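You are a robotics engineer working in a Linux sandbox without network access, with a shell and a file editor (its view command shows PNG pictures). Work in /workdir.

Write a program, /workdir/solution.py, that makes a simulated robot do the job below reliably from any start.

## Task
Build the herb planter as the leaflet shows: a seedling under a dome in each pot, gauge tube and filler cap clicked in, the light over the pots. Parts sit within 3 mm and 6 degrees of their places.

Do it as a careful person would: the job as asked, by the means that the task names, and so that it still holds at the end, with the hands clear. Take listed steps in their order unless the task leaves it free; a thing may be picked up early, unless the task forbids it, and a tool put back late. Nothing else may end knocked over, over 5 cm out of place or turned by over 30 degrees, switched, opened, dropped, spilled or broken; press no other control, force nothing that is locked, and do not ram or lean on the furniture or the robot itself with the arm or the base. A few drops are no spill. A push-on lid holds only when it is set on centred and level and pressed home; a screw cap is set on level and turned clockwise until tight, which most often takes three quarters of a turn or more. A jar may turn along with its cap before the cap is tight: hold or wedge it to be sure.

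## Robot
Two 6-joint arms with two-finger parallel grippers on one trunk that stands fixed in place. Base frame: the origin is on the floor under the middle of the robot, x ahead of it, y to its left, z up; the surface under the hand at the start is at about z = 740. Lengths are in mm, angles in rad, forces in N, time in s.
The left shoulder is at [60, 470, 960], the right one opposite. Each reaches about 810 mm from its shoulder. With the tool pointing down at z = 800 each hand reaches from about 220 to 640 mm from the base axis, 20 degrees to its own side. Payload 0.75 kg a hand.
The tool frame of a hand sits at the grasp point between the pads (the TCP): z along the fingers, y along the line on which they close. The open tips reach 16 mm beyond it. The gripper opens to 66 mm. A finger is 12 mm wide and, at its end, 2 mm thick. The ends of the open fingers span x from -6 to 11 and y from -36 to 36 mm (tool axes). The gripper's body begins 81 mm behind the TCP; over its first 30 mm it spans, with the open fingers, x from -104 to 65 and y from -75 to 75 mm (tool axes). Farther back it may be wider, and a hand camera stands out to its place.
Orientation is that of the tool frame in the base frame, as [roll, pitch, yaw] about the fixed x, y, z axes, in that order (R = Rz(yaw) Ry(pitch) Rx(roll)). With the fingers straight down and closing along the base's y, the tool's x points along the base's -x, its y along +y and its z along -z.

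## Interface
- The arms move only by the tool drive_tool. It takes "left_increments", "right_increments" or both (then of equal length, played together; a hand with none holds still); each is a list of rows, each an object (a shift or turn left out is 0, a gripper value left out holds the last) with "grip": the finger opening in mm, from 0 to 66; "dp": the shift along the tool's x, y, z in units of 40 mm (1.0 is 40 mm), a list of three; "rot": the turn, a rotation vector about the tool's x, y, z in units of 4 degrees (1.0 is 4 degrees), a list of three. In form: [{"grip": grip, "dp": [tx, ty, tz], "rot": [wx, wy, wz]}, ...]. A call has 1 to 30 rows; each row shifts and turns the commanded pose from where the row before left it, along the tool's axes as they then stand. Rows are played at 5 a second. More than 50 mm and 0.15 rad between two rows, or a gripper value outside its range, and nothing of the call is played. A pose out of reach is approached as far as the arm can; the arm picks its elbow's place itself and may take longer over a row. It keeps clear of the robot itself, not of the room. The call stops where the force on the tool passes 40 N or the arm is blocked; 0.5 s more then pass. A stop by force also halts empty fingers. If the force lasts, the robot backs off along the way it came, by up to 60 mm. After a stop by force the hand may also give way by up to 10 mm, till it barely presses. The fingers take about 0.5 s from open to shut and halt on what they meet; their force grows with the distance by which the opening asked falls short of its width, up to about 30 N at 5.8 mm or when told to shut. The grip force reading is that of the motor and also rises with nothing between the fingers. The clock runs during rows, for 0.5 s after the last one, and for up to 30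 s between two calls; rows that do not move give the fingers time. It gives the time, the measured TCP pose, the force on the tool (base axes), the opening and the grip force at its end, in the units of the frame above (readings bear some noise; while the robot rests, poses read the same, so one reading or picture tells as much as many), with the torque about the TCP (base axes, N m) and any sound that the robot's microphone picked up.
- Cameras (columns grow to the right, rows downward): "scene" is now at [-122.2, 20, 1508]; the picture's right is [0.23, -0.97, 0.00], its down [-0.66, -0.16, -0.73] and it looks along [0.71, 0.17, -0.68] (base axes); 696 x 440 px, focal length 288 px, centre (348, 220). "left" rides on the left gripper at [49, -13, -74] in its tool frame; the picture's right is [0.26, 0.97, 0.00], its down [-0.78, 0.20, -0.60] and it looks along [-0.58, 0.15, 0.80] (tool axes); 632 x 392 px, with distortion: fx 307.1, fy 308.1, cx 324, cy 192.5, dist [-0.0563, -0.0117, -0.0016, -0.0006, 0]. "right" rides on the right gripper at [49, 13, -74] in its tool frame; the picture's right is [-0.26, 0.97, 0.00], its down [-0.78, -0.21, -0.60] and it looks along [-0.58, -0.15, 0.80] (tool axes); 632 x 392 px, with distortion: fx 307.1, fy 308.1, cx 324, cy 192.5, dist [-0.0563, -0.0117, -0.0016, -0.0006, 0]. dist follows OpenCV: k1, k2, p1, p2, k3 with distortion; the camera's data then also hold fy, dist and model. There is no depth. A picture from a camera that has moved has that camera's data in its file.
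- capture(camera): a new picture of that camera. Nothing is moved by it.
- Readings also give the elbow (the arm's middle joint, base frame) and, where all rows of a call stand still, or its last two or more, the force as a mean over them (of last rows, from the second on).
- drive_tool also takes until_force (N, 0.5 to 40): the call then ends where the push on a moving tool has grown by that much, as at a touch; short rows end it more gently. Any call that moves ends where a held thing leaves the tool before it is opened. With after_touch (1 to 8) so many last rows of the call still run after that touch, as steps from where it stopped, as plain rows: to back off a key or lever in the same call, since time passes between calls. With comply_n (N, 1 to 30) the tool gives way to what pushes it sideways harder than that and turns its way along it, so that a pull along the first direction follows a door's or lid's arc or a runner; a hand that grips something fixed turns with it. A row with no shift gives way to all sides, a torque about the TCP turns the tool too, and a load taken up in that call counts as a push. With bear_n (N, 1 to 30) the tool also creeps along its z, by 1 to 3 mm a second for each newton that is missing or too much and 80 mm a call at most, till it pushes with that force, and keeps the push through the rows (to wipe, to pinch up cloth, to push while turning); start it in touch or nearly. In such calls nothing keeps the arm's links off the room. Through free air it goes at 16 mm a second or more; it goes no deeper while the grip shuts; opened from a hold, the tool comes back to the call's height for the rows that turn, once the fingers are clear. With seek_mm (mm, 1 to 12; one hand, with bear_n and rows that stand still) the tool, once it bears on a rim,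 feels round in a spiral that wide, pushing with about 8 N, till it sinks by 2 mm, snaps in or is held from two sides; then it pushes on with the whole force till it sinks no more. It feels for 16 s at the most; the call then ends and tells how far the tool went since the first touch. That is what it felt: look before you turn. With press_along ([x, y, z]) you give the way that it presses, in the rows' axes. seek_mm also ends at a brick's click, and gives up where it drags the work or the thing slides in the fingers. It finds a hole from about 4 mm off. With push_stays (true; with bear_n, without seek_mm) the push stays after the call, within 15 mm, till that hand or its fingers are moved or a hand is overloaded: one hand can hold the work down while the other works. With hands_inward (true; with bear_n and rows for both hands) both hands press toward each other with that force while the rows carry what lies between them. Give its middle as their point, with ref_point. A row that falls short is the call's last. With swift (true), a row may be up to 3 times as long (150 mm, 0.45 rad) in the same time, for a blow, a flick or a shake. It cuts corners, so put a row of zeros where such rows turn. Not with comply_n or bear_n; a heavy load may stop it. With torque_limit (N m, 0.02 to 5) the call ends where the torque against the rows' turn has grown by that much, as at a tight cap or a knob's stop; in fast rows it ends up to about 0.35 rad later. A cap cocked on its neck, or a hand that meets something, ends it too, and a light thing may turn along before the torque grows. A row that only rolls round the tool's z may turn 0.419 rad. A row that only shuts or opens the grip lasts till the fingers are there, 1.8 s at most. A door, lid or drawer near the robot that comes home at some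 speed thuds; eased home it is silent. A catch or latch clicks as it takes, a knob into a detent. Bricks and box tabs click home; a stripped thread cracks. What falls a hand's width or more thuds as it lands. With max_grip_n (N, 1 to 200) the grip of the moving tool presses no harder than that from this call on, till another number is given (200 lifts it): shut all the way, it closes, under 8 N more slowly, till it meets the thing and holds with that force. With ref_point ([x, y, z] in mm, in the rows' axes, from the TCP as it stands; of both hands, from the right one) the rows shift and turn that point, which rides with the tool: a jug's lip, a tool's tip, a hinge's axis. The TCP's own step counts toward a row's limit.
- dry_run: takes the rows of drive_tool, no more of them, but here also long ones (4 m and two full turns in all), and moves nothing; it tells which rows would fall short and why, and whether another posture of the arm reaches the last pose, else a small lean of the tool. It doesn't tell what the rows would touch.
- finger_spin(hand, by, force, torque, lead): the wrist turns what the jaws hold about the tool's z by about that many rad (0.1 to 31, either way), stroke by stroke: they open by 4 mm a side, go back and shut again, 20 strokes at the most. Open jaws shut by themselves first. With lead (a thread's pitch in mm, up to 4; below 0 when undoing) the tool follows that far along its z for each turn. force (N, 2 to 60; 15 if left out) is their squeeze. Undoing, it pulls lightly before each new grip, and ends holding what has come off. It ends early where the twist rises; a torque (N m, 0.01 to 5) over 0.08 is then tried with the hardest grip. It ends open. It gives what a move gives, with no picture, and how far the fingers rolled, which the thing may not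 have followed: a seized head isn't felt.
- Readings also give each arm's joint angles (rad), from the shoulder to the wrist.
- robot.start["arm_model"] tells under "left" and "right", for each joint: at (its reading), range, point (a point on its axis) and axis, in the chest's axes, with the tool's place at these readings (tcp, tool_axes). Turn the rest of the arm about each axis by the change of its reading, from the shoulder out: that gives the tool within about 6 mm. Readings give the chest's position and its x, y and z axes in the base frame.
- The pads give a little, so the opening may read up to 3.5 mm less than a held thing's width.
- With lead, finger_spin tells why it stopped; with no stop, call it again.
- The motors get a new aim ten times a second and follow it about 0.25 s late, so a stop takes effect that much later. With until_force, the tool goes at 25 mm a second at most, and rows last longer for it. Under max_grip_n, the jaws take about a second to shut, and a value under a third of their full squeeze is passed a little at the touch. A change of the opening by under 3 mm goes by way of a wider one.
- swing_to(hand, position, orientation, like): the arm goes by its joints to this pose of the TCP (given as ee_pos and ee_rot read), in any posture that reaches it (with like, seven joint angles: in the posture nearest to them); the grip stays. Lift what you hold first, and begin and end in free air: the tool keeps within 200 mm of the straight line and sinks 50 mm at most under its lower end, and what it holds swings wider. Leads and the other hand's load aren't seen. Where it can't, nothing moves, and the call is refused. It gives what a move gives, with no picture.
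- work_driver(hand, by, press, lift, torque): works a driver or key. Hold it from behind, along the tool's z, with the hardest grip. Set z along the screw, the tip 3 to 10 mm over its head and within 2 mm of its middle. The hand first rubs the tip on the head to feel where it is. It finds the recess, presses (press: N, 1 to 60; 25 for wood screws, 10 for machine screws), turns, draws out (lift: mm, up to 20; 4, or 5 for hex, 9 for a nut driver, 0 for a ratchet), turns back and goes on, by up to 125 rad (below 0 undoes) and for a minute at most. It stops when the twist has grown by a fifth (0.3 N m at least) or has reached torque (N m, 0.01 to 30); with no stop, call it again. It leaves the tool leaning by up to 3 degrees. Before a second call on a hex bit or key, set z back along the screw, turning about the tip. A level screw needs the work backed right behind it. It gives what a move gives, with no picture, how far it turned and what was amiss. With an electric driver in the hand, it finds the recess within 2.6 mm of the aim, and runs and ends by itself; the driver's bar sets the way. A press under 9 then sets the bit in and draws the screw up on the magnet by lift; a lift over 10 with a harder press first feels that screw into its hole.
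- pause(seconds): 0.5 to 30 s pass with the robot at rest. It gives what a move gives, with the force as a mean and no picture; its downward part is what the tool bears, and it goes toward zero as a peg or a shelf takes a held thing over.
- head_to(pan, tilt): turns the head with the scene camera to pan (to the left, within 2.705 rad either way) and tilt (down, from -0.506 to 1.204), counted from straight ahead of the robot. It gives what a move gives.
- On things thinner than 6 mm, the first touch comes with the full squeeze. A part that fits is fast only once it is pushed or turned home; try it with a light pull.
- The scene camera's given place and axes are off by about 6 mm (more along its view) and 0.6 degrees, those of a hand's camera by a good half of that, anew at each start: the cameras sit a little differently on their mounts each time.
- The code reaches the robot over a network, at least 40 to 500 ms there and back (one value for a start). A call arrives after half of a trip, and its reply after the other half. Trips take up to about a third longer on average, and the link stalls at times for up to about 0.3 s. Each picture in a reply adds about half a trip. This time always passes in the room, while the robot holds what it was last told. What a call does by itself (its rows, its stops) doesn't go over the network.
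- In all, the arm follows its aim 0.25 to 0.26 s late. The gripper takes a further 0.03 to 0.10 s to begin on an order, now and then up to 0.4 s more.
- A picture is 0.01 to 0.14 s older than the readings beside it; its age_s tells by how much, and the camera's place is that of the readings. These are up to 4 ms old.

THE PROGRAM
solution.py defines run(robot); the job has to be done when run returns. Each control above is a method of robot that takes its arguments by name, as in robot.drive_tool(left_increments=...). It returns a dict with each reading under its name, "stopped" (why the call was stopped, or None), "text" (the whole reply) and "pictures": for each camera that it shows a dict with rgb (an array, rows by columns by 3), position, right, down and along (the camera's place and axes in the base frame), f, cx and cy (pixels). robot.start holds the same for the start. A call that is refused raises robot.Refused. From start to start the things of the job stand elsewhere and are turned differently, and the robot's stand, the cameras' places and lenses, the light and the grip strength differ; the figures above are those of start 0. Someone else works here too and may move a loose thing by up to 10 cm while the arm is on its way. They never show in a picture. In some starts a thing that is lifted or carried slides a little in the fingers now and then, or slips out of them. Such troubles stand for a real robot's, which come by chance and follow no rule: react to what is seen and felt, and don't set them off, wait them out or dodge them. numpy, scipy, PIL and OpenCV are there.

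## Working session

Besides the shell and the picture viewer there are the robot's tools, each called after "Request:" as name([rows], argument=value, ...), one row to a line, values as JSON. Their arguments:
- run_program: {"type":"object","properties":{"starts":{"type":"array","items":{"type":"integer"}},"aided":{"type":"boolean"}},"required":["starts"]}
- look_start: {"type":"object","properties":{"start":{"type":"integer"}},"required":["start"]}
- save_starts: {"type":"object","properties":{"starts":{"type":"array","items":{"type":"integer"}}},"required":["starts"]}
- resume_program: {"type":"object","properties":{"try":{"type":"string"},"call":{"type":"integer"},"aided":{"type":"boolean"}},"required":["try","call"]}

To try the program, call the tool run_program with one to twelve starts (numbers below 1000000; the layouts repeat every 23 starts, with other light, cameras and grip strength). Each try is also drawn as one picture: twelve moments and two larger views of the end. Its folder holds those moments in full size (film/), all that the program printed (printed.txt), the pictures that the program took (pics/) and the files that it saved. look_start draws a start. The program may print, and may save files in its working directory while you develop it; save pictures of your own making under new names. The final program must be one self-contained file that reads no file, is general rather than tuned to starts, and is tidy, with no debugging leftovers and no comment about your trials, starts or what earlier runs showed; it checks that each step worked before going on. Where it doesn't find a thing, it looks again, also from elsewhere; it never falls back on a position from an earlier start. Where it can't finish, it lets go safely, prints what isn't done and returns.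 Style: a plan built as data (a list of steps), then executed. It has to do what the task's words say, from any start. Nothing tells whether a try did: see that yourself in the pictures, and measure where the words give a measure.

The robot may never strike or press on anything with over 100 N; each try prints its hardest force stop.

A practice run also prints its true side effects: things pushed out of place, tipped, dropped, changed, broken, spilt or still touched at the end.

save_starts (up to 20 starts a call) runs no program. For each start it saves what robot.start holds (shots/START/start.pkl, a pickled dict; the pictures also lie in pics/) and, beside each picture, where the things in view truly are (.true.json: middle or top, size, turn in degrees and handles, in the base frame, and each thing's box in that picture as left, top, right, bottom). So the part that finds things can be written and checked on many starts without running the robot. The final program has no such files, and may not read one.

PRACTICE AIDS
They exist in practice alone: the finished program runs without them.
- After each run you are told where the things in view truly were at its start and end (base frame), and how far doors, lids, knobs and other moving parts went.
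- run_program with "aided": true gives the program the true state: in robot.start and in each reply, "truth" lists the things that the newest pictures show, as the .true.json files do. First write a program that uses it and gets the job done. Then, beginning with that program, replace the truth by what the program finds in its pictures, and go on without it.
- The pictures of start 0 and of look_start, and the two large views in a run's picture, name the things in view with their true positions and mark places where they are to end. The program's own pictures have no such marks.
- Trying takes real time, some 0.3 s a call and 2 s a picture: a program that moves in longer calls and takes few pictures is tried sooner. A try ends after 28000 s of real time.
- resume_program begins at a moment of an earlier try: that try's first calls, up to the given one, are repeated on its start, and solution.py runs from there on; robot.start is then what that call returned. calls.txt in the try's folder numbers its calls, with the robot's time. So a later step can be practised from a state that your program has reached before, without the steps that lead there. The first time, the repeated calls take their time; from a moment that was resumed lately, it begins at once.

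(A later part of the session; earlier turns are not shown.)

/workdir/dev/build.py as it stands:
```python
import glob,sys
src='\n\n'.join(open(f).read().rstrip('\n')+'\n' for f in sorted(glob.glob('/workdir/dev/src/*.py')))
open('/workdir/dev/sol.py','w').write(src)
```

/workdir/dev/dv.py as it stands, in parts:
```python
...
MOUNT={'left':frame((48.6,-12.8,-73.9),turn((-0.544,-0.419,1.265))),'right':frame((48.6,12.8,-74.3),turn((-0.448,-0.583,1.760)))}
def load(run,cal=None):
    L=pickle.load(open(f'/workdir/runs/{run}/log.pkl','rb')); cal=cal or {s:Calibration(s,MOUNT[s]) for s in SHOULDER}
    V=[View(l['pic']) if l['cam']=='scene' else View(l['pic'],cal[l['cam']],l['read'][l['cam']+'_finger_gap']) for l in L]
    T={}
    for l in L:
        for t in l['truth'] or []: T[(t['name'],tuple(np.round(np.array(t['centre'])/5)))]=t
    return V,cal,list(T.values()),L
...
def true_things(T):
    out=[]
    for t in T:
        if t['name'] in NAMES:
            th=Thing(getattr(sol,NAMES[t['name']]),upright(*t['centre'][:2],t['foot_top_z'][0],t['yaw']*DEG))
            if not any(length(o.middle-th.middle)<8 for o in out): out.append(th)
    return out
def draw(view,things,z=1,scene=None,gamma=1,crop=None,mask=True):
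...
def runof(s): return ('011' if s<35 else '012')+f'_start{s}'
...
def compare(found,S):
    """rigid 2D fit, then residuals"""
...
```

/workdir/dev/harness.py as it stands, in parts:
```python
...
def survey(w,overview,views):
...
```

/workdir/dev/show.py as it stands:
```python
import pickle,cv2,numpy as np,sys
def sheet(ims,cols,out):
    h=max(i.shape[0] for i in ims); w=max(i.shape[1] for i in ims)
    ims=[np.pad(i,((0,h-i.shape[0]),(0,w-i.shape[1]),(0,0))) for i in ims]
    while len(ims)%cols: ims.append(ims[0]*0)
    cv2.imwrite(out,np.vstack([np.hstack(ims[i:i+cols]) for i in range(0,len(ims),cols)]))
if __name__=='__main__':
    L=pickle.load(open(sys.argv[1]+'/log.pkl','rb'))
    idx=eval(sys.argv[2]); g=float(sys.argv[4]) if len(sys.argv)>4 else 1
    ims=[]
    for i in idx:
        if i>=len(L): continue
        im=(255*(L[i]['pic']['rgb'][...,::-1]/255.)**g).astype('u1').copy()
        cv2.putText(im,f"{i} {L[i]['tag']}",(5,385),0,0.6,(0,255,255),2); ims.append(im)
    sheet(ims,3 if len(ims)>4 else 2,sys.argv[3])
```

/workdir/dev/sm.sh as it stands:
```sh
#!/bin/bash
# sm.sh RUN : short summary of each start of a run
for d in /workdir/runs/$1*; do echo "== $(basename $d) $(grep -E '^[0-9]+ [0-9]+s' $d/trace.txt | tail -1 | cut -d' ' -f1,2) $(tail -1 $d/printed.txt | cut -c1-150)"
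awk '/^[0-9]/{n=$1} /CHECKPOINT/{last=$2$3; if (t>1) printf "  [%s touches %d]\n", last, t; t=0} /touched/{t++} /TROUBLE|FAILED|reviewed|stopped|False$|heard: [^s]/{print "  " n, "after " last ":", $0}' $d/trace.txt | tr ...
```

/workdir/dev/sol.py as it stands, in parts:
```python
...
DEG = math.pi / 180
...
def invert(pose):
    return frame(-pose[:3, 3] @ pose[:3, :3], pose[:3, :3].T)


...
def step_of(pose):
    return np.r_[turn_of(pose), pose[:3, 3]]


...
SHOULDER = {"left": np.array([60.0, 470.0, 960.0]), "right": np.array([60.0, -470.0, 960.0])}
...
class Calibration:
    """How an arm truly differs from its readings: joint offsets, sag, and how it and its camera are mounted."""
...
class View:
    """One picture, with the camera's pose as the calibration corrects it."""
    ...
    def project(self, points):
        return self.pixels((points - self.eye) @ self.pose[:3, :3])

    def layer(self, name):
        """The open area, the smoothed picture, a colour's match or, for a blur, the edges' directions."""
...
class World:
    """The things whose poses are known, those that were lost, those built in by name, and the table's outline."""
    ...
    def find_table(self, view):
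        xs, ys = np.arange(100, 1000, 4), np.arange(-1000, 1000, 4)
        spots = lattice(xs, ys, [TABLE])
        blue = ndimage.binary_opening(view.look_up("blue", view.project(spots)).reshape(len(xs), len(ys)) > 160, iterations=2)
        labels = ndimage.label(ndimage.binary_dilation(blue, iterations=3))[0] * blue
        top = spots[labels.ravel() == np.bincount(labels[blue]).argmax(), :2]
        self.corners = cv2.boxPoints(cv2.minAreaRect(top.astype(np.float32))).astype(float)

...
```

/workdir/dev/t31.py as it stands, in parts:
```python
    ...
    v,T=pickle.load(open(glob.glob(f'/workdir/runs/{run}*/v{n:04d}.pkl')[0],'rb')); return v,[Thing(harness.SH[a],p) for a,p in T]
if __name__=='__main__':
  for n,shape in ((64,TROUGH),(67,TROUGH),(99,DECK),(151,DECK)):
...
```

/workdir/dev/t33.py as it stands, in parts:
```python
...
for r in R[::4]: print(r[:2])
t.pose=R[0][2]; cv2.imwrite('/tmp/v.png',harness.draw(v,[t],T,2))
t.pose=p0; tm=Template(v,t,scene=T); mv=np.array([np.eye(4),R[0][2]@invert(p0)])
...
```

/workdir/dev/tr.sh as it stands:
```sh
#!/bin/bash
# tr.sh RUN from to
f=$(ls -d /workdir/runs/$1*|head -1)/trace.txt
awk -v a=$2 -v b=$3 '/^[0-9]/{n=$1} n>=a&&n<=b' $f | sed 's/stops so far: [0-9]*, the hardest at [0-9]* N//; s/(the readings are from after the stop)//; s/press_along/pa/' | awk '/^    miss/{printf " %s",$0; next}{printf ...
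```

View /workdir/runs/032_start4/film.png

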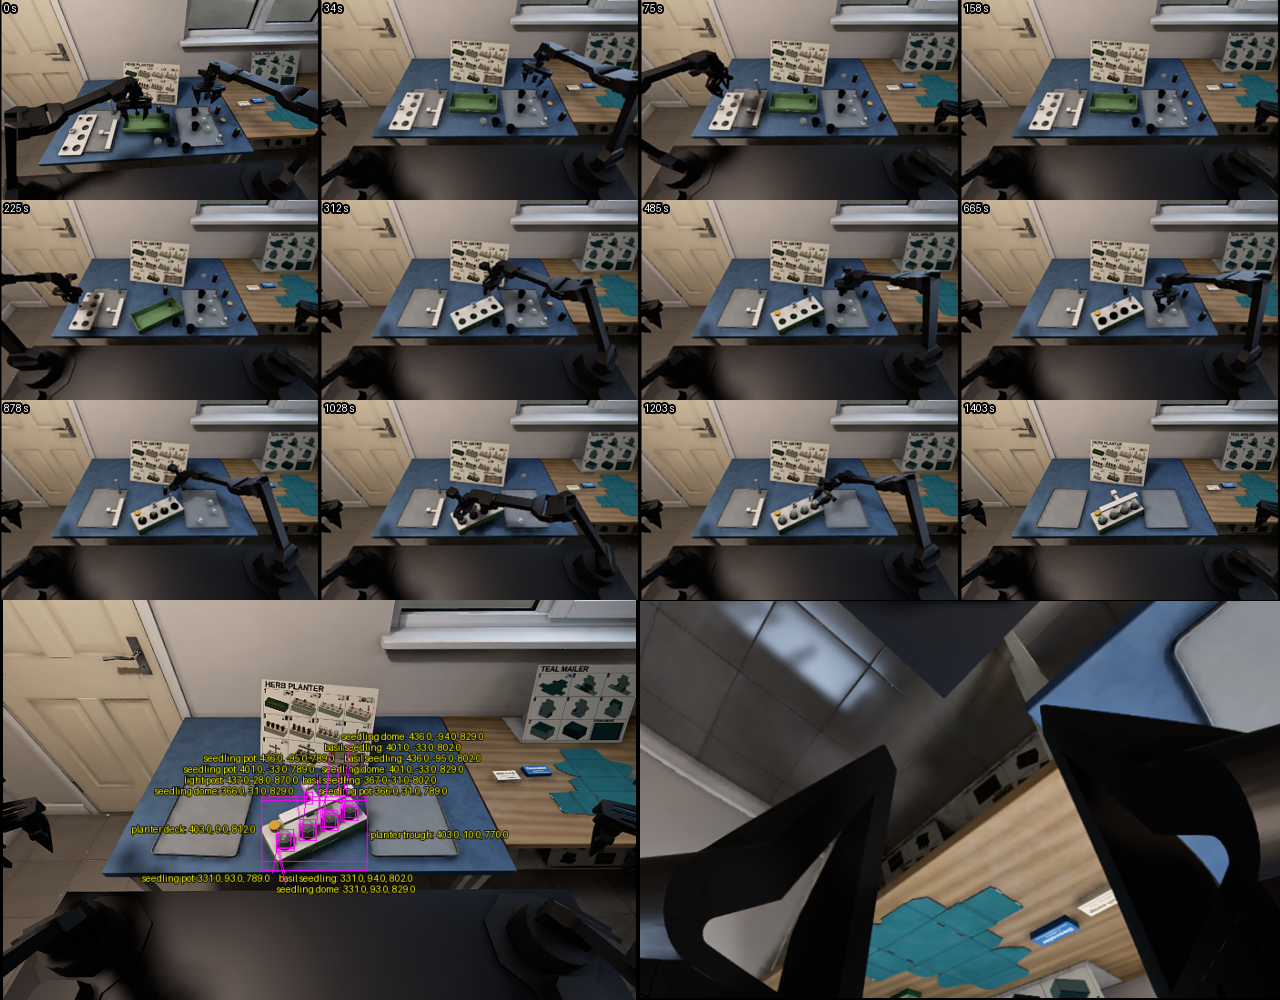

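```bash
cd /workdir/dev; ./sm.sh 032 200 | grep -v "hand stopped\|until_force" | cut -c1-200 | head -90; ls ../runs/032_start9 | head -50 | tr '\n' ' '
```

```text
== 032_start1 720 1631s undone [] cpu 175
== 032_start10 645 1303s undone [] cpu 159
 214 after fillercap: verdict gauge tube rating 1.20 False
== 032_start11 783 1650s undone [] cpu 223
 [dome1 touches 2]
== 032_start12 665 1398s undone [] cpu 154
 [float140 touches 3]
 [dome2 touches 3]
 [post634 touches 3]
== 032_start13 843 1704s undone [] cpu 196
 94 after survey42: TROUBLE the trough has moved
 98 after survey42: TROUBLE the trough has moved
 217 after float168: 217 484s l 10 [373. 164.1 827. ] F [ 0.7 0. -0.1] gap 32.5 25.3 heard: pop
 272 after fillercap: verdict gauge tube rating 1.06 False
 [dome2 touches 2]
== 032_start3 680 1564s undone [] cpu 159
 47 after survey42: TROUBLE the trough has moved
 105 after survey42: TROUBLE the trough has moved
 243 after fillercap: verdict gauge tube rating 1.05 False
 [post644 touches 2]
== 032_start4 686 1403s undone [] cpu 182
 [post650 touches 2]
== 032_start5 687 1365s undone [] cpu 155
 156 after float130: 156 347s r 16 [326.5 114.5 825.8] F [1.2 2.4 4. ] gap 32.5 33.2 heard: pop
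 192 after fillercap: verdict gauge tube rating 1.16 False
== 032_start6 736 1703s undone [] cpu 197
 188 after float163: 188 458s r 13 [373. 116.6 832. ] F [-2.5 -4.6 0.5] gap 32.7 22.2 heard: pop
 191 after float163: TROUBLE the filler cap has popped out
 [fillercap touches 3]
 273 after fillercap: verdict gauge tube rating 1.09 False
 518 after seedling3: verdict seedling 4 rating 0.51 False
== 032_start7 654 1420s undone [] cpu 159
 [float134 touches 2]
 [dome1 touches 2]
 647 after lamp640: verdict dome 4 rating 0.79 False
== 032_start8 693 1464s undone [] cpu 166
 125 after site_trough101: verdict deck rating 1.00 False
 237 after gaugetube: TROUBLE the pot has moved
 [dome1 touches 2]
== 032_start9 201 649s undone ['deck', 'float', 'filler cap', 'gauge tube', 'pot 1', 'pot 2', 'pot 3', 'pot 4', 'seedling 1', 'seedling 2', 'seedling 3', 'seedling 4', 'dome
 48 after survey42: reviewed; lost ['pot', 'seedling', 'filler cap', 'float', 'dome'] missing ['pot', 'seedling', 'filler cap', 'float', 'dome'] not upright [('seedling', [454.0, -77.0, 756.0], 87)]
 54 after survey42: reviewed; lost ['pot', 'seedling', 'filler cap', 'float', 'dome'] missing ['pot', 'seedling', 'filler cap', 'float', 'dome'] not upright [('seedling', [454.0, -77.0, 756.0], 87)]
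 60 after survey42: reviewed; lost ['pot', 'seedling', 'filler cap', 'dome'] missing ['pot', 'seedling', 'filler cap', 'dome'] not upright [('seedling', [454.0, -77.0, 756.0], 87), ('float', [355.0, 3
 66 after survey42: reviewed; lost ['pot', 'seedling', 'filler cap', 'dome'] missing ['pot', 'seedling', 'filler cap', 'dome'] not upright [('seedling', [454.0, -77.0, 756.0], 87), ('float', [355.0, 3
 72 after survey42: reviewed; lost ['pot', 'seedling', 'filler cap', 'dome'] missing ['pot', 'seedling', 'filler cap', 'dome'] not upright [('seedling', [454.0, -77.0, 756.0], 87), ('float', [355.0, 3
 78 after survey42: reviewed; lost ['pot', 'seedling', 'filler cap', 'dome', 'float', 'dome'] missing ['pot', 'seedling', 'filler cap', 'float', 'dome'] not upright [('seedling', [454.0, -77.0, 756.0]
 84 after survey42: reviewed; lost ['pot', 'seedling', 'filler cap', 'dome', 'float', 'dome'] missing ['pot', 'seedling', 'filler cap', 'float', 'dome'] not upright [('seedling', [454.0, -77.0, 756.0]
 90 after survey42: reviewed; lost ['pot', 'seedling', 'filler cap', 'dome', 'float', 'dome'] missing ['pot', 'seedling', 'filler cap', 'float', 'dome'] not upright [('seedling', [454.0, -77.0, 756.0]
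 96 after survey42: reviewed; lost ['pot', 'seedling', 'filler cap', 'dome', 'float', 'dome'] missing ['pot', 'seedling', 'filler cap', 'float', 'dome'] not upright [('seedling', [454.0, -77.0, 756.0]
 102 after survey42: reviewed; lost ['pot', 'seedling', 'filler cap', 'dome', 'float', 'dome', 'pot'] missing ['pot', 'seedling', 'filler cap', 'float', 'dome'] not upright [('seedling', [454.0, -77.0
 108 after survey42: reviewed; lost ['pot', 'seedling', 'filler cap', 'dome', 'float', 'dome', 'pot'] missing ['pot', 'seedling', 'filler cap', 'float', 'dome'] not upright [('seedling', [454.0, -77.0
 114 after survey42: reviewed; lost ['pot', 'seedling', 'filler cap', 'dome', 'float', 'dome', 'pot'] missing ['pot', 'seedling', 'filler cap', 'float', 'dome'] not upright [('seedling', [454.0, -77.0
 120 after survey42: reviewed; lost ['pot', 'seedling', 'filler cap', 'dome', 'float', 'dome', 'pot'] missing ['pot', 'seedling', 'filler cap', 'float', 'dome'] not upright [('seedling', [454.0, -77.0
 120 after survey42: FAILED site_trough
 126 after survey42: reviewed; lost ['pot', 'seedling', 'filler cap', 'dome', 'float', 'dome', 'pot'] missing ['pot', 'seedling', 'filler cap', 'float', 'dome'] not upright [('seedling', [454.0, -77.0
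 132 after survey42: reviewed; lost ['pot', 'seedling', 'filler cap', 'dome', 'float', 'dome', 'pot'] missing ['pot', 'seedling', 'filler cap', 'float', 'dome'] not upright [('seedling', [454.0, -77.0
 138 after survey42: reviewed; lost ['pot', 'seedling', 'filler cap', 'dome', 'float', 'dome', 'pot'] missing ['pot', 'seedling', 'filler cap', 'float', 'dome'] not upright [('seedling', [454.0, -77.0
 144 after survey42: reviewed; lost ['pot', 'seedling', 'filler cap', 'dome', 'float', 'dome', 'pot'] missing ['pot', 'seedling', 'filler cap', 'float', 'dome'] not upright [('seedling', [454.0, -77.0
 150 after survey42: reviewed; lost ['pot', 'seedling', 'filler cap', 'dome', 'float', 'dome', 'pot'] missing ['pot', 'seedling', 'filler cap', 'float', 'dome'] not upright [('seedling', [454.0, -77.0
 156 after survey42: reviewed; lost ['pot', 'seedling', 'filler cap', 'dome', 'float', 'dome', 'pot', 'dome'] missing ['pot', 'seedling', 'filler cap', 'float', 'dome'] not upright [('seedling', [454.
 162 after survey42: reviewed; lost ['pot', 'seedling', 'filler cap', 'dome', 'float', 'dome', 'pot', 'dome'] missing ['pot', 'seedling', 'filler cap', 'float', 'dome'] not upright [('seedling', [454.
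 168 after survey42: reviewed; lost ['pot', 'seedling', 'filler cap', 'dome', 'float', 'dome', 'pot', 'dome'] missing ['pot', 'seedling', 'filler cap', 'float', 'dome'] not upright [('seedling', [454.
 174 after survey42: reviewed; lost ['pot', 'seedling', 'filler cap', 'dome', 'float', 'dome', 'pot', 'dome'] missing ['pot', 'seedling', 'filler cap', 'float', 'dome'] not upright [('seedling', [454.
 180 after survey42: reviewed; lost ['pot', 'seedling', 'filler cap', 'dome', 'float', 'dome', 'pot', 'dome'] missing ['pot', 'seedling', 'filler cap', 'float', 'dome'] not upright [('seedling', [454.
 186 after survey42: reviewed; lost ['pot', 'seedling', 'filler cap', 'dome', 'float', 'dome', 'pot', 'dome'] missing ['pot', 'seedling', 'filler cap', 'float', 'dome'] not upright [('seedling', [454.
 192 after survey42: reviewed; lost ['pot', 'seedling', 'filler cap', 'dome', 'float', 'dome', 'pot', 'dome'] missing ['pot', 'seedling', 'filler cap', 'float', 'dome'] not upright [('seedling', [454.
 198 after survey42: reviewed; lost ['pot', 'seedling', 'filler cap', 'dome', 'float', 'dome', 'pot', 'dome'] missing ['pot', 'seedling', 'filler cap', 'float', 'dome'] not upright [('seedling', [454.
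 198 after survey42: FAILED deck
calls.txt cp_survey.pkl cp_withdraw.pkl film film.png pics printed.txt raw.pkl review0048.pkl review0054.pkl review0060.pkl review0066.pkl review0072.pkl review0078.pkl review0084.pkl review0090.pkl review0096.pkl review0102.pkl review0108.pkl review0114.pkl review0120.pkl review0126.pkl review0132.pkl review0138.pkl review0144.pkl review0150.pkl review0156.pkl review0162.pkl review0168.pkl review0174.pkl review0180.pkl review0186.pkl review0192.pkl review0198.pkl solution.py trace.txt v0048.jpg v0054.jpg v0060.jpg v0066.jpg v0072.jpg v0078.jpg v0084.jpg v0090.jpg v0096.jpg v0102.jpg v0108.jpg v0114.jpg v0120.jpg v0126.jpg 
```

```bash
cd /workdir/dev; ls ../runs/032_start9/pics | head -12; ls ../runs/032_start9/pics | wc -l; cat ../runs/032_start9/pics/$(ls ../runs/032_start9/pics | grep json | sed -n 5p) | head -c 700; echo; cat dv.py | head -60; du -sh ../runs; df -h /workdir | tail -1
```

```text
000_left.json
000_left.png
000_right.json
000_right.png
000_scene.json
000_scene.png
005_scene.json
005_scene.png
008_right.json
008_right.png
010_right.json
010_right.png
200
{"position": [296.1, -30.0, 1045.9], "right": [-0.4291, 0.9021, 0.0465], "down": [0.6381, 0.2663, 0.7225], "along": [0.6393, 0.3397, -0.6898], "f": 307.1, "cx": 324.0, "cy": 192.5, "fy": 308.1, "dist": [-0.0563, -0.0117, -0.0016, -0.0006, 0], "model": "radial", "age_s": 0.063}
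import os; os.environ['OMP_NUM_THREADS']=os.environ['OPENBLAS_NUM_THREADS']='1'
import sys,pickle,time,glob; sys.path.insert(0,'/workdir/dev')
exec(open('/workdir/dev/build.py').read())
import sol; from sol import *
from show import sheet
np.set_printoptions(suppress=True,linewidth=170,precision=2)
def reading_of(rd,side): return frame(rd[side+'_ee_pos'],Rotation.from_euler('xyz',rd[side+'_ee_rot']).as_matrix())
MOUNT={'left':frame((48.6,-12.8,-73.9),turn((-0.544,-0.419,1.265))),'right':frame((48.6,12.8,-74.3),turn((-0.448,-0.583,1.760)))}
def load(run,cal=None):
    L=pickle.load(open(f'/workdir/runs/{run}/log.pkl','rb')); cal=cal or {s:Calibration(s,MOUNT[s]) for s in SHOULDER}
    V=[View(l['pic']) if l['cam']=='scene' else View(l['pic'],cal[l['cam']],l['read'][l['cam']+'_finger_gap']) for l in L]
    T={}
    for l in L:
        for t in l['truth'] or []: T[(t['name'],tuple(np.round(np.array(t['centre'])/5)))]=t
    return V,cal,list(T.values()),L
NAMES={'planter trough':'TROUGH','planter deck':'DECK','seedling pot':'POT','basil seedling':'SEEDLING','seedling dome':'DOME','level float':'FLOAT','light post':'POST'}
def true_things(T):
    out=[]
    for t in T:
        if t['name'] in NAMES:
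            th=Thing(getattr(sol,NAMES[t['name']]),upright(*t['centre'][:2],t['foot_top_z'][0],t['yaw']*DEG))
            if not any(length(o.middle-th.middle)<8 for o in out): out.append(th)
    return out
def draw(view,things,z=1,scene=None,gamma=1,crop=None,mask=True):
    im=(255*(view.rgb[...,::-1]/255.)**gamma).astype('u1')
    if mask:
        m=view.layer('open'); im[(m==0)&(cv2.dilate(m,np.ones((3,3)))>0)]=(255,0,255)
    im=cv2.resize(im,None,fx=z,fy=z,interpolation=cv2.INTER_CUBIC)
    for t in things:
        if not view.faces(t): continue
        o=Outline(view,t,things if scene is None else scene)
        if not len(o.points): continue
        o.measure(2); ok=(o.strength>0)&(abs(o.misses())<1.1)
        for u,k in zip((view.project(carry(t.pose,o.points))+.5)*z-.5,ok):
            cv2.circle(im,tuple(np.rint(u*8).astype(int).tolist()),8 if z>1.4 else 4,(0,255,255) if k else (0,0,255),-1,cv2.LINE_AA,3)
    if crop is not None:
        c=(view.project(np.array(crop[0],float))*z).astype(int); r=int(crop[1]*z); im=np.pad(im,((r,r),(r,r),(0,0))); c=np.clip(c,0,[im.shape[1]-2*r,im.shape[0]-2*r]); im=im[c[1]:c[1]+2*r,c[0]:c[0]+2*r]
    return im

def topdown(v,z,x0=200,x1=850,y0=-650,y1=750,res=1.5):
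    X,Y=np.meshgrid(np.arange(x1,x0,-res),np.arange(y1,y0,-res),indexing='ij'); u=v.project(np.stack([X,Y,0*X+z],-1)).astype('f4')
    return cv2.remap(v.rgb[...,::-1],u,None,cv2.INTER_LINEAR),v.look_up('open',u)
def runof(s): return ('011' if s<35 else '012')+f'_start{s}'
def calibrated(s):
    V,cal,T,L=load(runof(s)); S=true_things(T)
    for side in cal:
        vs=[v for v in V if v.calibration is cal[side]]; sup=find_mount(vs); assert sup>.6,(s,side,sup)
        cal[side].values[12:14]-=align(vs,[t for t in S if t.shape in(TROUGH,DECK,POT)]); [v.update() for v in vs]
    F=[Fit(t,spread_of(.4,.3,2 if t.shape is DECK else .1,.4)) for t in S]
    adjust(V,F,S,(10,7,5,3,2,2),True)
    for v in V: v.forget()
    return V,S,F

def truecal(s):
    f=f'/tmp/tc{s}.pkl'
    if not os.path.exists(f):
        V,S,F=calibrated(s); cal={v.calibration.side:v.calibration for v in V if v.calibration}
        pickle.dump(({k:(c.values,c.seen_mount) for k,c in cal.items()},[v.slack for v in V],[(t.shape.name,t.pose,ff.support) for t,ff in zip(S,F)]),open(f,'wb'))
    C,SL,S=pickle.load(open(f,'rb')); V,cal,T,L=load(runof(s))
    for k in cal: cal[k].values[:]=C[k][0]; cal[k].seen_mount=C[k][1]
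4.2G	../runs
/dev/vda        252G  5.9G   76G   8% /
```

```bash
cd /workdir/dev; sed -n 60,100p dv.py; cat > sv.py <<'E'
from dv import *
import json
from PIL import Image
def pic(f):
    p=json.load(open(f[:-4]+'.json')); p['rgb']=np.array(Image.open(f).convert('RGB')); return p
def load_run(run):
    fs=sorted(glob.glob(f'/workdir/runs/{run}/pics/*.png'),key=lambda f:int(f.split('/')[-1].split('_')[0]))
    fs=[f for f in fs if not f.split('/')[-1].startswith('000')][:19]
    cal={s:Calibration(s,MOUNT[s]) for s in SHOULDER}
    V=[View(pic(f)) if 'scene' in f else View(pic(f),cal[f.split('_')[-1][:-4]],66.) for f in fs]
    return V,cal
def truth_of(layout):
    s=23+layout; return true_things(load(runof(s))[2])
if __name__=='__main__':
    run=sys.argv[1]; V,cal=load_run(run); S=truth_of(int(run.split('start')[1])%23); W=World()
    _r=World.refine
    def refine(w,*a):
        F=_r(w,*a); print('refine',[(f.thing.shape.name[:6],round(float(f.rating),2)) for f in F]); print(compare(w.things,S)); return F
    World.refine=refine
    W.survey(V[0],V[1:])
    for s in cal: print(s,cal[s].values[:12]/DEG,cal[s].values[12:15],step_of(invert(cal[s].given_mount)@cal[s].seen_mount)/np.repeat((DEG,1),3))
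    sheet([draw(v,W.things) for v in V[1:11]],2,'/tmp/v.png')
E
python sv.py 032_start9 2>&1 | cut -c1-600
```

```text
    for k in cal: cal[k].values[:]=C[k][0]; cal[k].seen_mount=C[k][1]
    for v,sl in zip(V,SL): v.slack[:]=sl; v.update()
    return V,[Thing(getattr(sol,n.upper()),p) for n,p,_ in S],[x[2] for x in S]

def compare(found,S):
    """rigid 2D fit, then residuals"""
    pairs=[]
    for t in S:
        c=[f for f in found if f.shape is t.shape]
        if c: pairs.append((t,min(c,key=lambda f:length(f.pose[:2,3]-t.pose[:2,3]))))
    A=np.array([t.pose[:2,3] for t,f in pairs]); B=np.array([f.pose[:2,3] for t,f in pairs]); ok=np.linalg.norm(A-B,axis=1)<25
    a,b=A[ok].mean(0),B[ok].mean(0); M=(B[ok]-b).T@(A[ok]-a); ang=np.arctan2(M[0,1]-M[1,0],M[0,0]+M[1,1]); R=turn((0,0,ang))[:2,:2]
    e=np.linalg.norm((B-b)@R.T+a-A,axis=1)
    yaws={t.shape.name:round(float(wrapped(yaw_of(f.pose)+ang-yaw_of(t.pose),t.shape.period)/DEG),1) for t,f in pairs if not t.shape.round}
    return f'maxerr {e.max():.1f} {list(yaws.values())}'
refine [('trough', 0.95), ('leafle', 1.12), ('deck', 0.97), ('lamp', 0.82)]
maxerr 0.0 [0.0, -0.2]
refine [('trough', 1.01), ('leafle', 1.13), ('deck', 0.98), ('lamp', 0.96)]
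maxerr 0.1 [-0.1, -0.2]
refine [('trough', 1.01), ('leafle', 1.12), ('deck', 0.97), ('lamp', 0.96), ('tray', 1.04), ('tray', 1.09)]
maxerr 0.3 [-0.1, -0.2]
refine [('trough', 1.01), ('leafle', 1.14), ('deck', 0.97), ('lamp', 0.97), ('tray', 1.04), ('tray', 1.14), ('pot', 1.04), ('pot', 0.99), ('seedli', 1.04), ('seedli', 1.01)]
maxerr 479.9 [0.0, -0.2]
refine [('trough', 1.01), ('leafle', 1.14), ('deck', 0.97), ('lamp', 0.96), ('tray', 1.07), ('tray', 1.18), ('pot', 1.04), ('pot', 0.98), ('seedli', 1.04), ('seedli', 1.01), ('post', 1.02), ('gauge ', 1.04)]
maxerr 479.8 [0.0, -0.1, 0.0]
refine [('trough', 1.01), ('leafle', 1.14), ('deck', 0.97), ('lamp', 0.96), ('tray', 1.08), ('tray', 1.2), ('pot', 1.04), ('pot', 0.97), ('seedli', 1.04), ('seedli', 1.01), ('post', 1.03), ('gauge ', 1.03)]
maxerr 479.9 [0.0, -0.1, -0.0]
left [-0.89 -0.27  0.09  2.8   0.6  -2.65  0.06 -0.02  0.05 -0.03  0.2   0.08] [-0.34  2.25  0.39] [-0.12 -0.   -0.27  1.69  3.1   1.14]
right [-1.27  0.1   0.38  4.36 -0.56 -1.28  0.01  0.04 -0.08  0.16 -0.39 -0.11] [-1.26 -3.96 -0.75] [-0.23  0.01  0.2   0.67  2.   -3.07]
```

View /tmp/v.png

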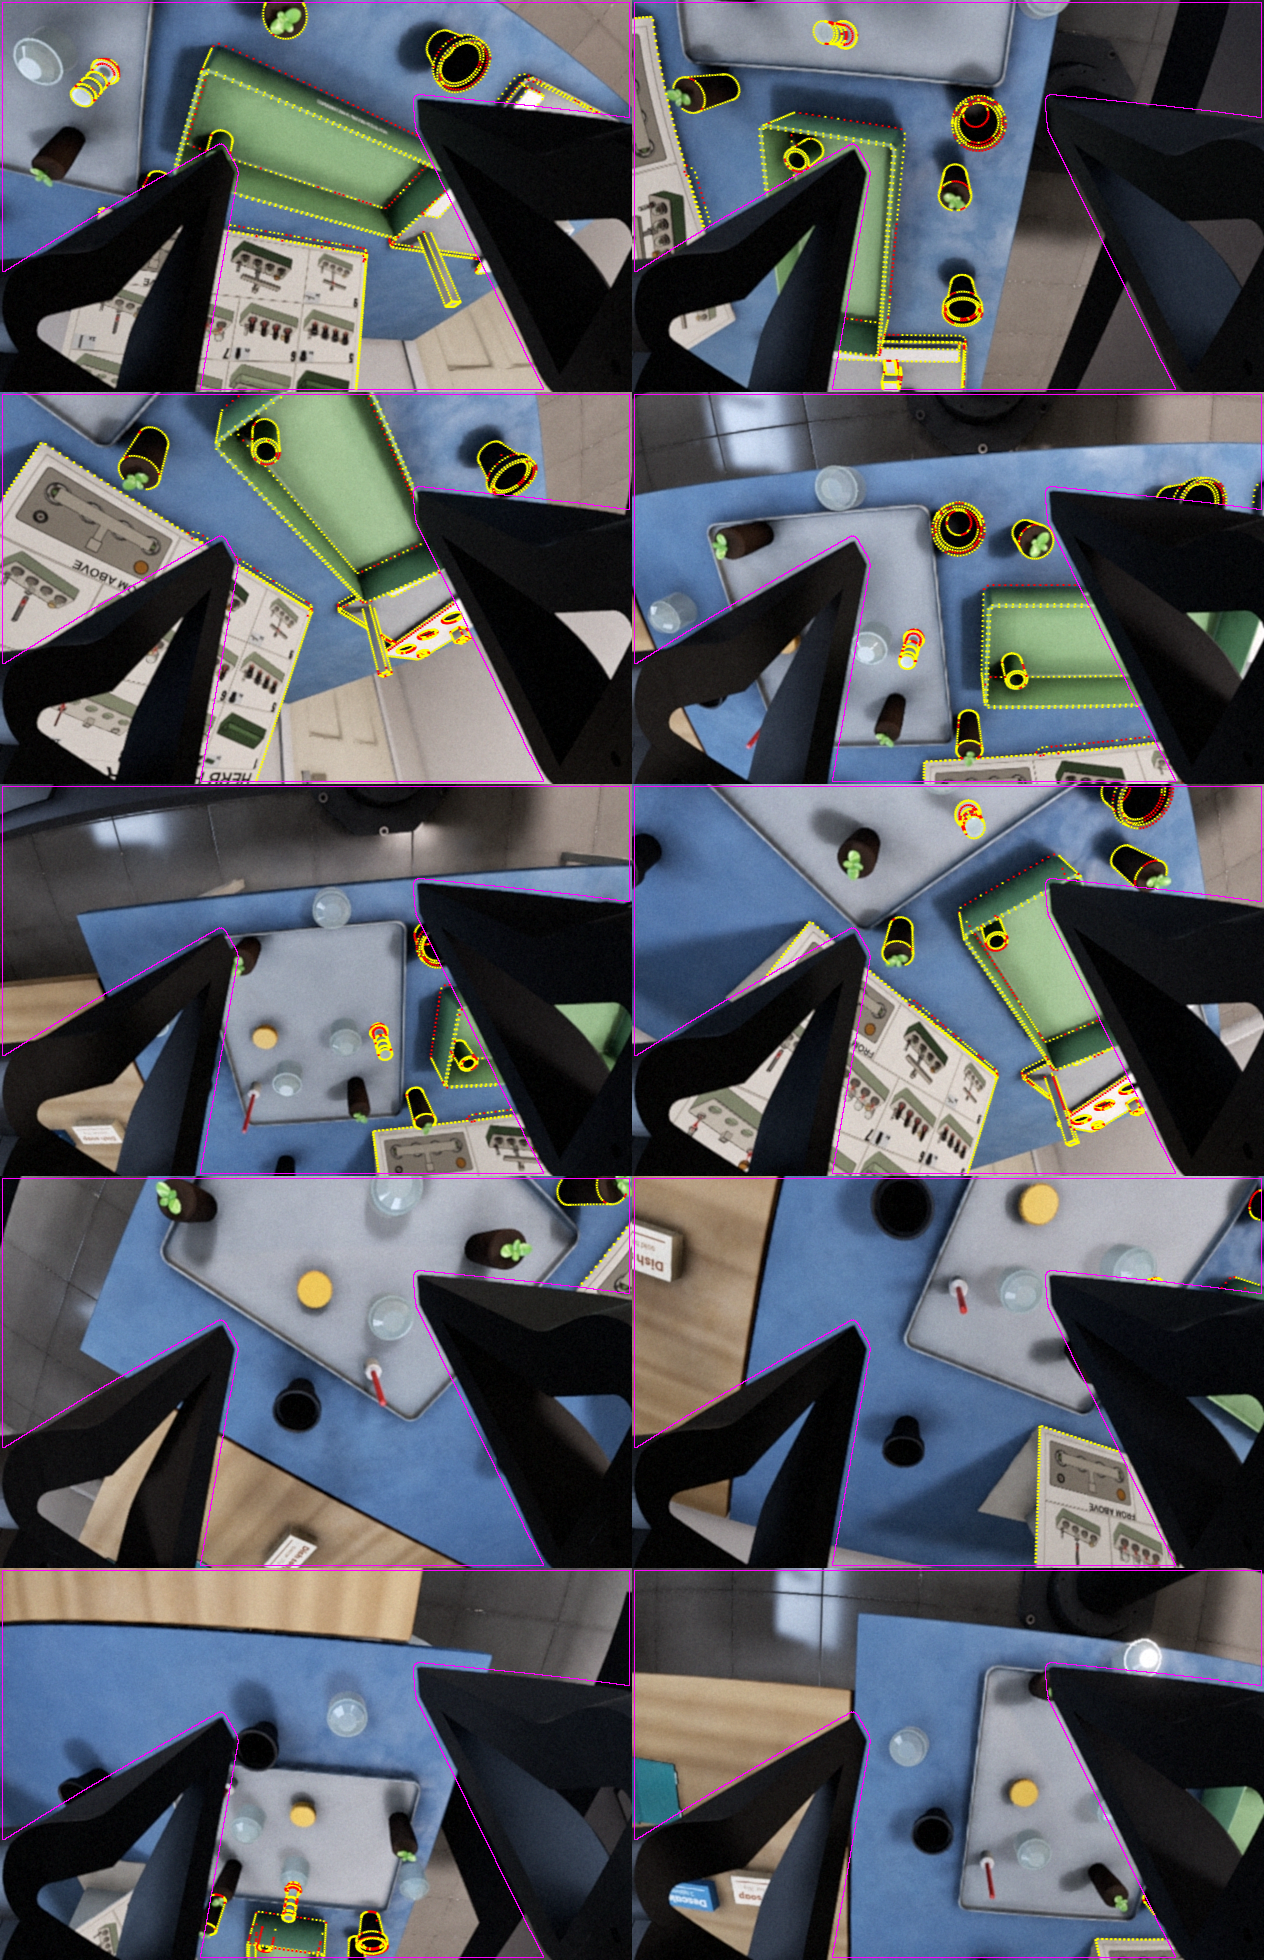

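```bash
cd /workdir/dev; cat > t51.py <<'E'
from sv import *
runs=sorted(p.split('/')[-1] for p in glob.glob('/workdir/runs/03[12]_*'))
for run in runs[6:]:
    f=sorted(glob.glob(f'/workdir/runs/{run}/pics/*scene.png'))[1]; v=View(pic(f)); W=World(); W.find_table(v); print(run,W.corners.round().tolist())
    if run=='032_start9':
        im=v.rgb[...,::-1].copy(); m=v.layer('blue'); cv2.polylines(im,[v.project(np.c_[W.corners,[TABLE]*4]).astype('i4')],True,(0,255,255))
        cv2.imwrite('/tmp/v.png',np.vstack([im,np.dstack([m]*3)]))
E
python t51.py
```

```text
032_start1 [[272.0, -536.0], [996.0, -536.0], [996.0, 672.0], [272.0, 672.0]]
032_start10 [[276.0, 580.0], [276.0, -620.0], [996.0, -620.0], [996.0, 580.0]]
032_start11 [[220.0, 680.0], [224.0, -516.0], [998.0, -513.0], [993.0, 683.0]]
032_start12 [[220.0, 628.0], [220.0, -568.0], [996.0, -568.0], [996.0, 628.0]]
032_start13 [[268.0, 672.0], [268.0, -536.0], [996.0, -536.0], [996.0, 672.0]]
032_start3 [[272.0, -616.0], [996.0, -616.0], [996.0, 584.0], [272.0, 584.0]]
032_start4 [[252.0, -568.0], [996.0, -568.0], [996.0, 624.0], [252.0, 624.0]]
032_start5 [[224.0, -560.0], [996.0, -560.0], [996.0, 636.0], [224.0, 636.0]]
032_start6 [[256.0, -576.0], [996.0, -576.0], [996.0, 620.0], [256.0, 620.0]]
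032_start7 [[228.0, -588.0], [996.0, -588.0], [996.0, 636.0], [228.0, 636.0]]
032_start8 [[268.0, -516.0], [996.0, -516.0], [996.0, 716.0], [268.0, 716.0]]
032_start9 [[268.0, -180.0], [996.0, -180.0], [996.0, 688.0], [268.0, 688.0]]
```

View /tmp/v.png

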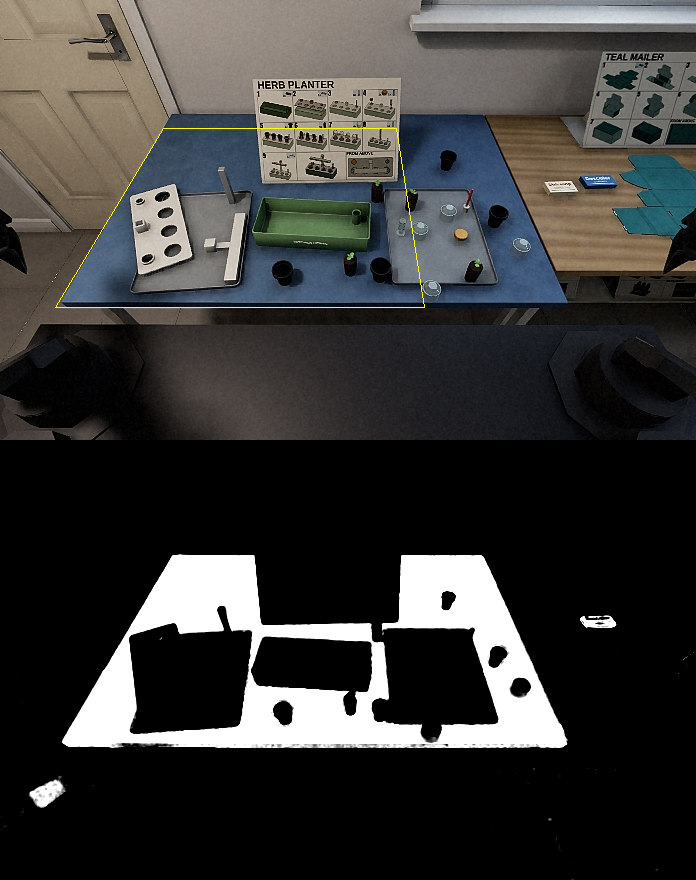

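```bash
cd /workdir/dev; ./tr.sh 032_start6 184 200 200| grep -v "load\|refit"; ./tr.sh 032_start13 212 219 200 | grep -v "load\|refit"; ./tr.sh 032_start5 152 158 200| grep -v "load\|refit"; for d in ../runs/032*; do grep -h "fit_seated gauge" $d/trace.txt | tr -s ' ' | cut -c1-170 | sed "s#^#${d##*_}#"; done
```

```text
184 446s r 14 {'bear_n': 3.0, 'pa': [0.41, 0.03, 0.91]} [373.7 118. 833.7] F [-3.3 -5.7 0.2] gap 32.3 22.0 
 touched [-0.2 0.5 5. ]
185 449s r 10 [373.2 116.5 831.7] F [-0.3 -1. 4.6] gap 32.3 22.6 
 pressed 8.0 [-0.7 -1.2 3. ]
186 451s r 7 [373. 116.3 831.6] F [2.8 3.1 7.2] gap 32.3 21.6 
 pressed 10 [-1. -1.4 2.9]
187 454s r 10 [372.7 115.9 831. ] F [ 2.2 3.8 11.9] gap 32.7 21.8 heard: snap
 pressed 16 [-1.3 -1.9 2.3]
188 458s r 13 [373. 116.6 832. ] F [-2.5 -4.6 0.5] gap 32.7 22.2 heard: pop
 rested [-0.9 -1.2 3.3]
189 459s r 3 [373.1 116.8 832.1] F [-5.9 -9.3 0.6] gap 42.6 0.2 
190 462s r 8 [374.1 119.8 854.4] F [ 0.7 0.6 -4. ] gap 42.6 0.0 
191 463s r 0 {'position': [372.88, 117.48, 868.99], 'orientation': [-3.11, 0.43, -2.04]} [371.9 115.7 850.6] F [ 4.9 9.1 -0.4] gap 42.6 0.1 
 TROUBLE the filler cap has popped out
192 465s r 10 [370. 111.6 892.9] F [ 4.1 8.5 -1.1] gap 42.6 0.2 
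193 466s r 0 {'position': [368.64, 109.0, 907.24], 'orientation': [-3.11, 0.42, -2.04]} [368.1 107.6 891.3] F [ 2.1 5.3 -0.2] gap 42.6 0.0 
 route 0.1 filler cap True left tilt 0 q [0.85, 0.59, 1.5, -0.0, 1.05, -0.48] [0.84, 0.59, 1.5, -0.0, 1.05, 0.31]
194 473s r 27 [ 172.3 -563.1 1019.3] F [ 3.5 -2.4 2.1] gap 42.6 0.0 
195 478s l 20 [369.8 138.4 891. ] F [-0.2 0.8 2.4] gap 33.4 0.0 
196 capture left
197 480s l 6 [375.7 115.3 849.2] F [-2.9 2.8 1.7] gap 49.4 0.1 
198 483s l 7 [379.6 110.9 852.5] F [-1.8 1.5 2.5] gap 49.4 0.1 miss [ 1.6 -1.2 1.9] [-0.2 -0.2 0.3]
199 capture left
200 486s l 6 [378.5 112. 844.8] F [ 1.7 -1.7 2.3] gap 49.4 0.1 miss [ 0.6 -0.4 1.2] [-0.1 -0.4 -0.5]

212 474s l 14 {'bear_n': 3.0, 'pa': [0.26, -0.02, 0.96]} [374.9 161.1 828.1] F [0.2 1. 5.5] gap 32.5 25.5 
 touched [ 0.5 -0.8 1.8]
213 475s l 7 [373.8 162.4 828.2] F [ 3.3 -2.6 6.1] gap 32.5 24.7 
 pressed 8.0 [-0.8 0.6 1.8]
214 477s l 5 [373.7 162.8 828.2] F [ 5. -4.3 6.4] gap 32.5 24.4 
 pressed 10 [-0.9 1. 1.8]
215 479s l 7 [373.9 162.8 828. ] F [ 7.2 -7.5 9.5] gap 32.5 24.9 
 pressed 16 [-0.7 1.1 1.6]
216 481s l 7 [372.9 163.9 827. ] F [ 9. -8.4 18.6] gap 32.5 25.0 heard: snap
 pressed 22 [-1.8 2.3 0.6]
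217 484s l 10 [373. 164.1 827. ] F [ 0.7 0. -0.1] gap 32.5 25.3 heard: pop
 rested [-1.8 2.4 0.6]
218 485s l 3 [371.3 162.3 827.4] F [ 0.8 -0.1 0.9] gap 42.3 0.1 heard: snap
219 487s l 8 [372.8 160.3 851. ] F [-0.3 0.4 -5.7] gap 42.3 0.2 

152 336s r 10 [326.3 113.8 827.5] F [1.5 0.6 5. ] gap 32.2 33.0 
 pressed 8.0 [-0.3 -1.7 2.6]
153 338s r 7 [326.5 113.8 827.3] F [2.2 1.5 9.7] gap 32.2 33.6 
 pressed 10 [-0.1 -1.7 2.4]
154 341s r 10 [326.6 113.8 826.4] F [ 2.4 4.8 14.1] gap 32.2 33.3 
 pressed 16 [-0. -1.8 1.5]
155 343s r 10 [326.7 113.5 825.9] F [ 6.3 12.4 20.4] gap 32.2 33.3 heard: snap
 pressed 22 [-0. -2. 1.]
156 347s r 16 [326.5 114.5 825.8] F [1.2 2.4 4. ] gap 32.5 33.2 heard: pop
 rested [-0.1 -0.9 0.9]
157 348s r 3 [324.1 116. 825.8] F [1.5 3.8 1.3] gap 42.3 0.1 heard: snap
158 350s r 8 [326.3 119.8 848.4] F [ 0.9 2.4 -3.9] gap 42.3 0.1 
start1 fit_seated gauge tube step [-0. 0.1 -0. ] [0.5 0.2 0.2] doubt [0.4 0.5 2. ] [0.5 0.3 1.2] rating 1.15 seen 155 vs truth 
start1 fit_seated gauge tube step [ 0.7 -0.2 -0. ] [0. 1.2 2.4] doubt [0.5 0.5 2. ] [0.4 0.4 0.3] rating 1.12 seen 189 vs truth 
start10 fit_seated gauge tube step [ 0.1 -7. -0. ] [-1.3 -0.1 0.8] doubt [0.4 0.3 2. ] [0.3 0.2 1.7] rating 1.20 seen 119 vs truth 
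start10 fit_seated gauge tube step [-0.7 1.8 -0. ] [-1.3 -0.7 -0.8] doubt [0.5 0.4 4. ] [0.3 0.3 0.3] rating 1.13 seen 262 vs truth 
start10 fit_seated gauge tube step [0.2 1.4 0. ] [-1.1 0.1 0. ] doubt [0.4 0.7 2. ] [0.7 0.3 0.2] rating 1.14 seen 198 vs truth 
start11 fit_seated gauge tube step [ 0. -0.6 -0. ] [1. 0. 1.3] doubt [0.4 0.7 2. ] [0.8 0.3 1.1] rating 1.05 seen 144 vs truth 
start11 fit_seated gauge tube step [ 0.4 1.7 -0. ] [ 0.8 -0.6 -0.6] doubt [0.8 0.7 2. ] [0.5 0.5 0.2] rating 1.10 seen 146 vs truth 
start12 fit_seated gauge tube step [ 0.5 -0.9 -0. ] [0.7 0.4 0.8] doubt [0.4 0.7 2. ] [0.6 0.3 0.9] rating 1.09 seen 142 vs truth 
start12 fit_seated gauge tube step [-0.7 0.7 -0. ] [-0.2 -0.2 -0.6] doubt [0.7 0.7 2. ] [0.5 0.6 0.3] rating 1.03 seen 163 vs truth 
start13 fit_seated gauge tube step [-3.8 -5.6 -0. ] [-1.4 0.7 0.7] doubt [0.4 0.4 2. ] [0.3 0.3 1.9] rating 1.06 seen 123 vs truth 
start13 fit_seated gauge tube step [-1.5 1.4 -0. ] [-1.1 -1.4 -0.5] doubt [0.4 0.4 4. ] [0.3 0.3 0.3] rating 1.18 seen 268 vs truth 
start13 fit_seated gauge tube step [1.1 0.4 0. ] [-0.3 1. -0.5] doubt [0.4 0.4 2. ] [0.3 0.4 0.7] rating 1.21 seen 224 vs truth 
start3 fit_seated gauge tube step [-2. -6.6 -0. ] [-1.2 -0.3 -0. ] doubt [0.5 0.3 2. ] [0.3 0.3 2. ] rating 1.05 seen 118 vs truth 
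start3 fit_seated gauge tube step [-1. 0.8 0. ] [-0.6 -0.8 -0.8] doubt [0.5 0.5 4. ] [0.4 0.4 0.3] rating 1.02 seen 260 vs truth 
start3 fit_seated gauge tube step [ 0.2 1.1 -0. ] [-1. 0.3 -0.2] doubt [0.4 0.7 2. ] [0.7 0.3 0.2] rating 1.07 seen 200 vs truth 
start4 fit_seated gauge tube step [-0.2 0.3 0. ] [ 0.1 -0.1 -0.3] doubt [0.5 0.5 2. ] [0.5 0.4 1.3] rating 1.18 seen 149 vs truth 
start4 fit_seated gauge tube step [ 0.8 1. -0. ] [ 1. -0.1 -1.2] doubt [0.8 0.9 2. ] [0.5 0.5 0.3] rating 1.04 seen 163 vs truth 
start5 fit_seated gauge tube step [ 0.6 -7.5 0. ] [-1.1 0.1 0.4] doubt [0.4 0.3 2. ] [0.3 0.3 1.8] rating 1.16 seen 118 vs truth 
start5 fit_seated gauge tube step [-1.9 1.8 -0. ] [-1.2 -1.5 -1. ] doubt [0.4 0.4 4. ] [0.3 0.3 0.3] rating 1.07 seen 264 vs truth 
start5 fit_seated gauge tube step [-1.2 -0.5 0. ] [ 0.5 -1.2 -0.1] doubt [0.8 0.7 2. ] [0.5 0.5 0.3] rating 1.12 seen 131 vs truth 
start6 fit_seated gauge tube step [-0.7 -7.1 0. ] [-0.9 -0.5 -0.2] doubt [0.4 0.3 2. ] [0.3 0.3 1.8] rating 1.09 seen 118 vs truth 
start6 fit_seated gauge tube step [-1.5 0.5 0. ] [-0.1 -1.5 -1.3] doubt [0.4 0.5 4. ] [0.4 0.3 0.4] rating 1.11 seen 262 vs truth 
start6 fit_seated gauge tube step [-0. 0.6 0. ] [ 0. -0.6 0.4] doubt [0.9 0.8 2. ] [0.5 0.7 0.3] rating 1.11 seen 182 vs truth 
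start7 fit_seated gauge tube step [ 0.3 0. -0. ] [0.9 0.4 0.7] doubt [0.5 0.9 2. ] [0.9 0.4 1.2] rating 0.99 seen 94 vs truth 
start7 fit_seated gauge tube step [-0. 0.6 0. ] [-0.6 -1. -0.2] doubt [0.7 0.8 2. ] [0.6 0.6 0.4] rating 1.03 seen 213 vs truth 
start8 fit_seated gauge tube step [ 0. -0.3 0. ] [ 0.4 -0.3 1.6] doubt [0.5 0.4 2. ] [0.3 0.5 1.2] rating 1.17 seen 153 vs truth 
start8 fit_seated gauge tube step [ 0.5 0.3 -0. ] [-0.1 0.7 0.1] doubt [0.4 0.4 2. ] [0.3 0.3 0.7] rating 1.08 seen 232 vs truth 
```

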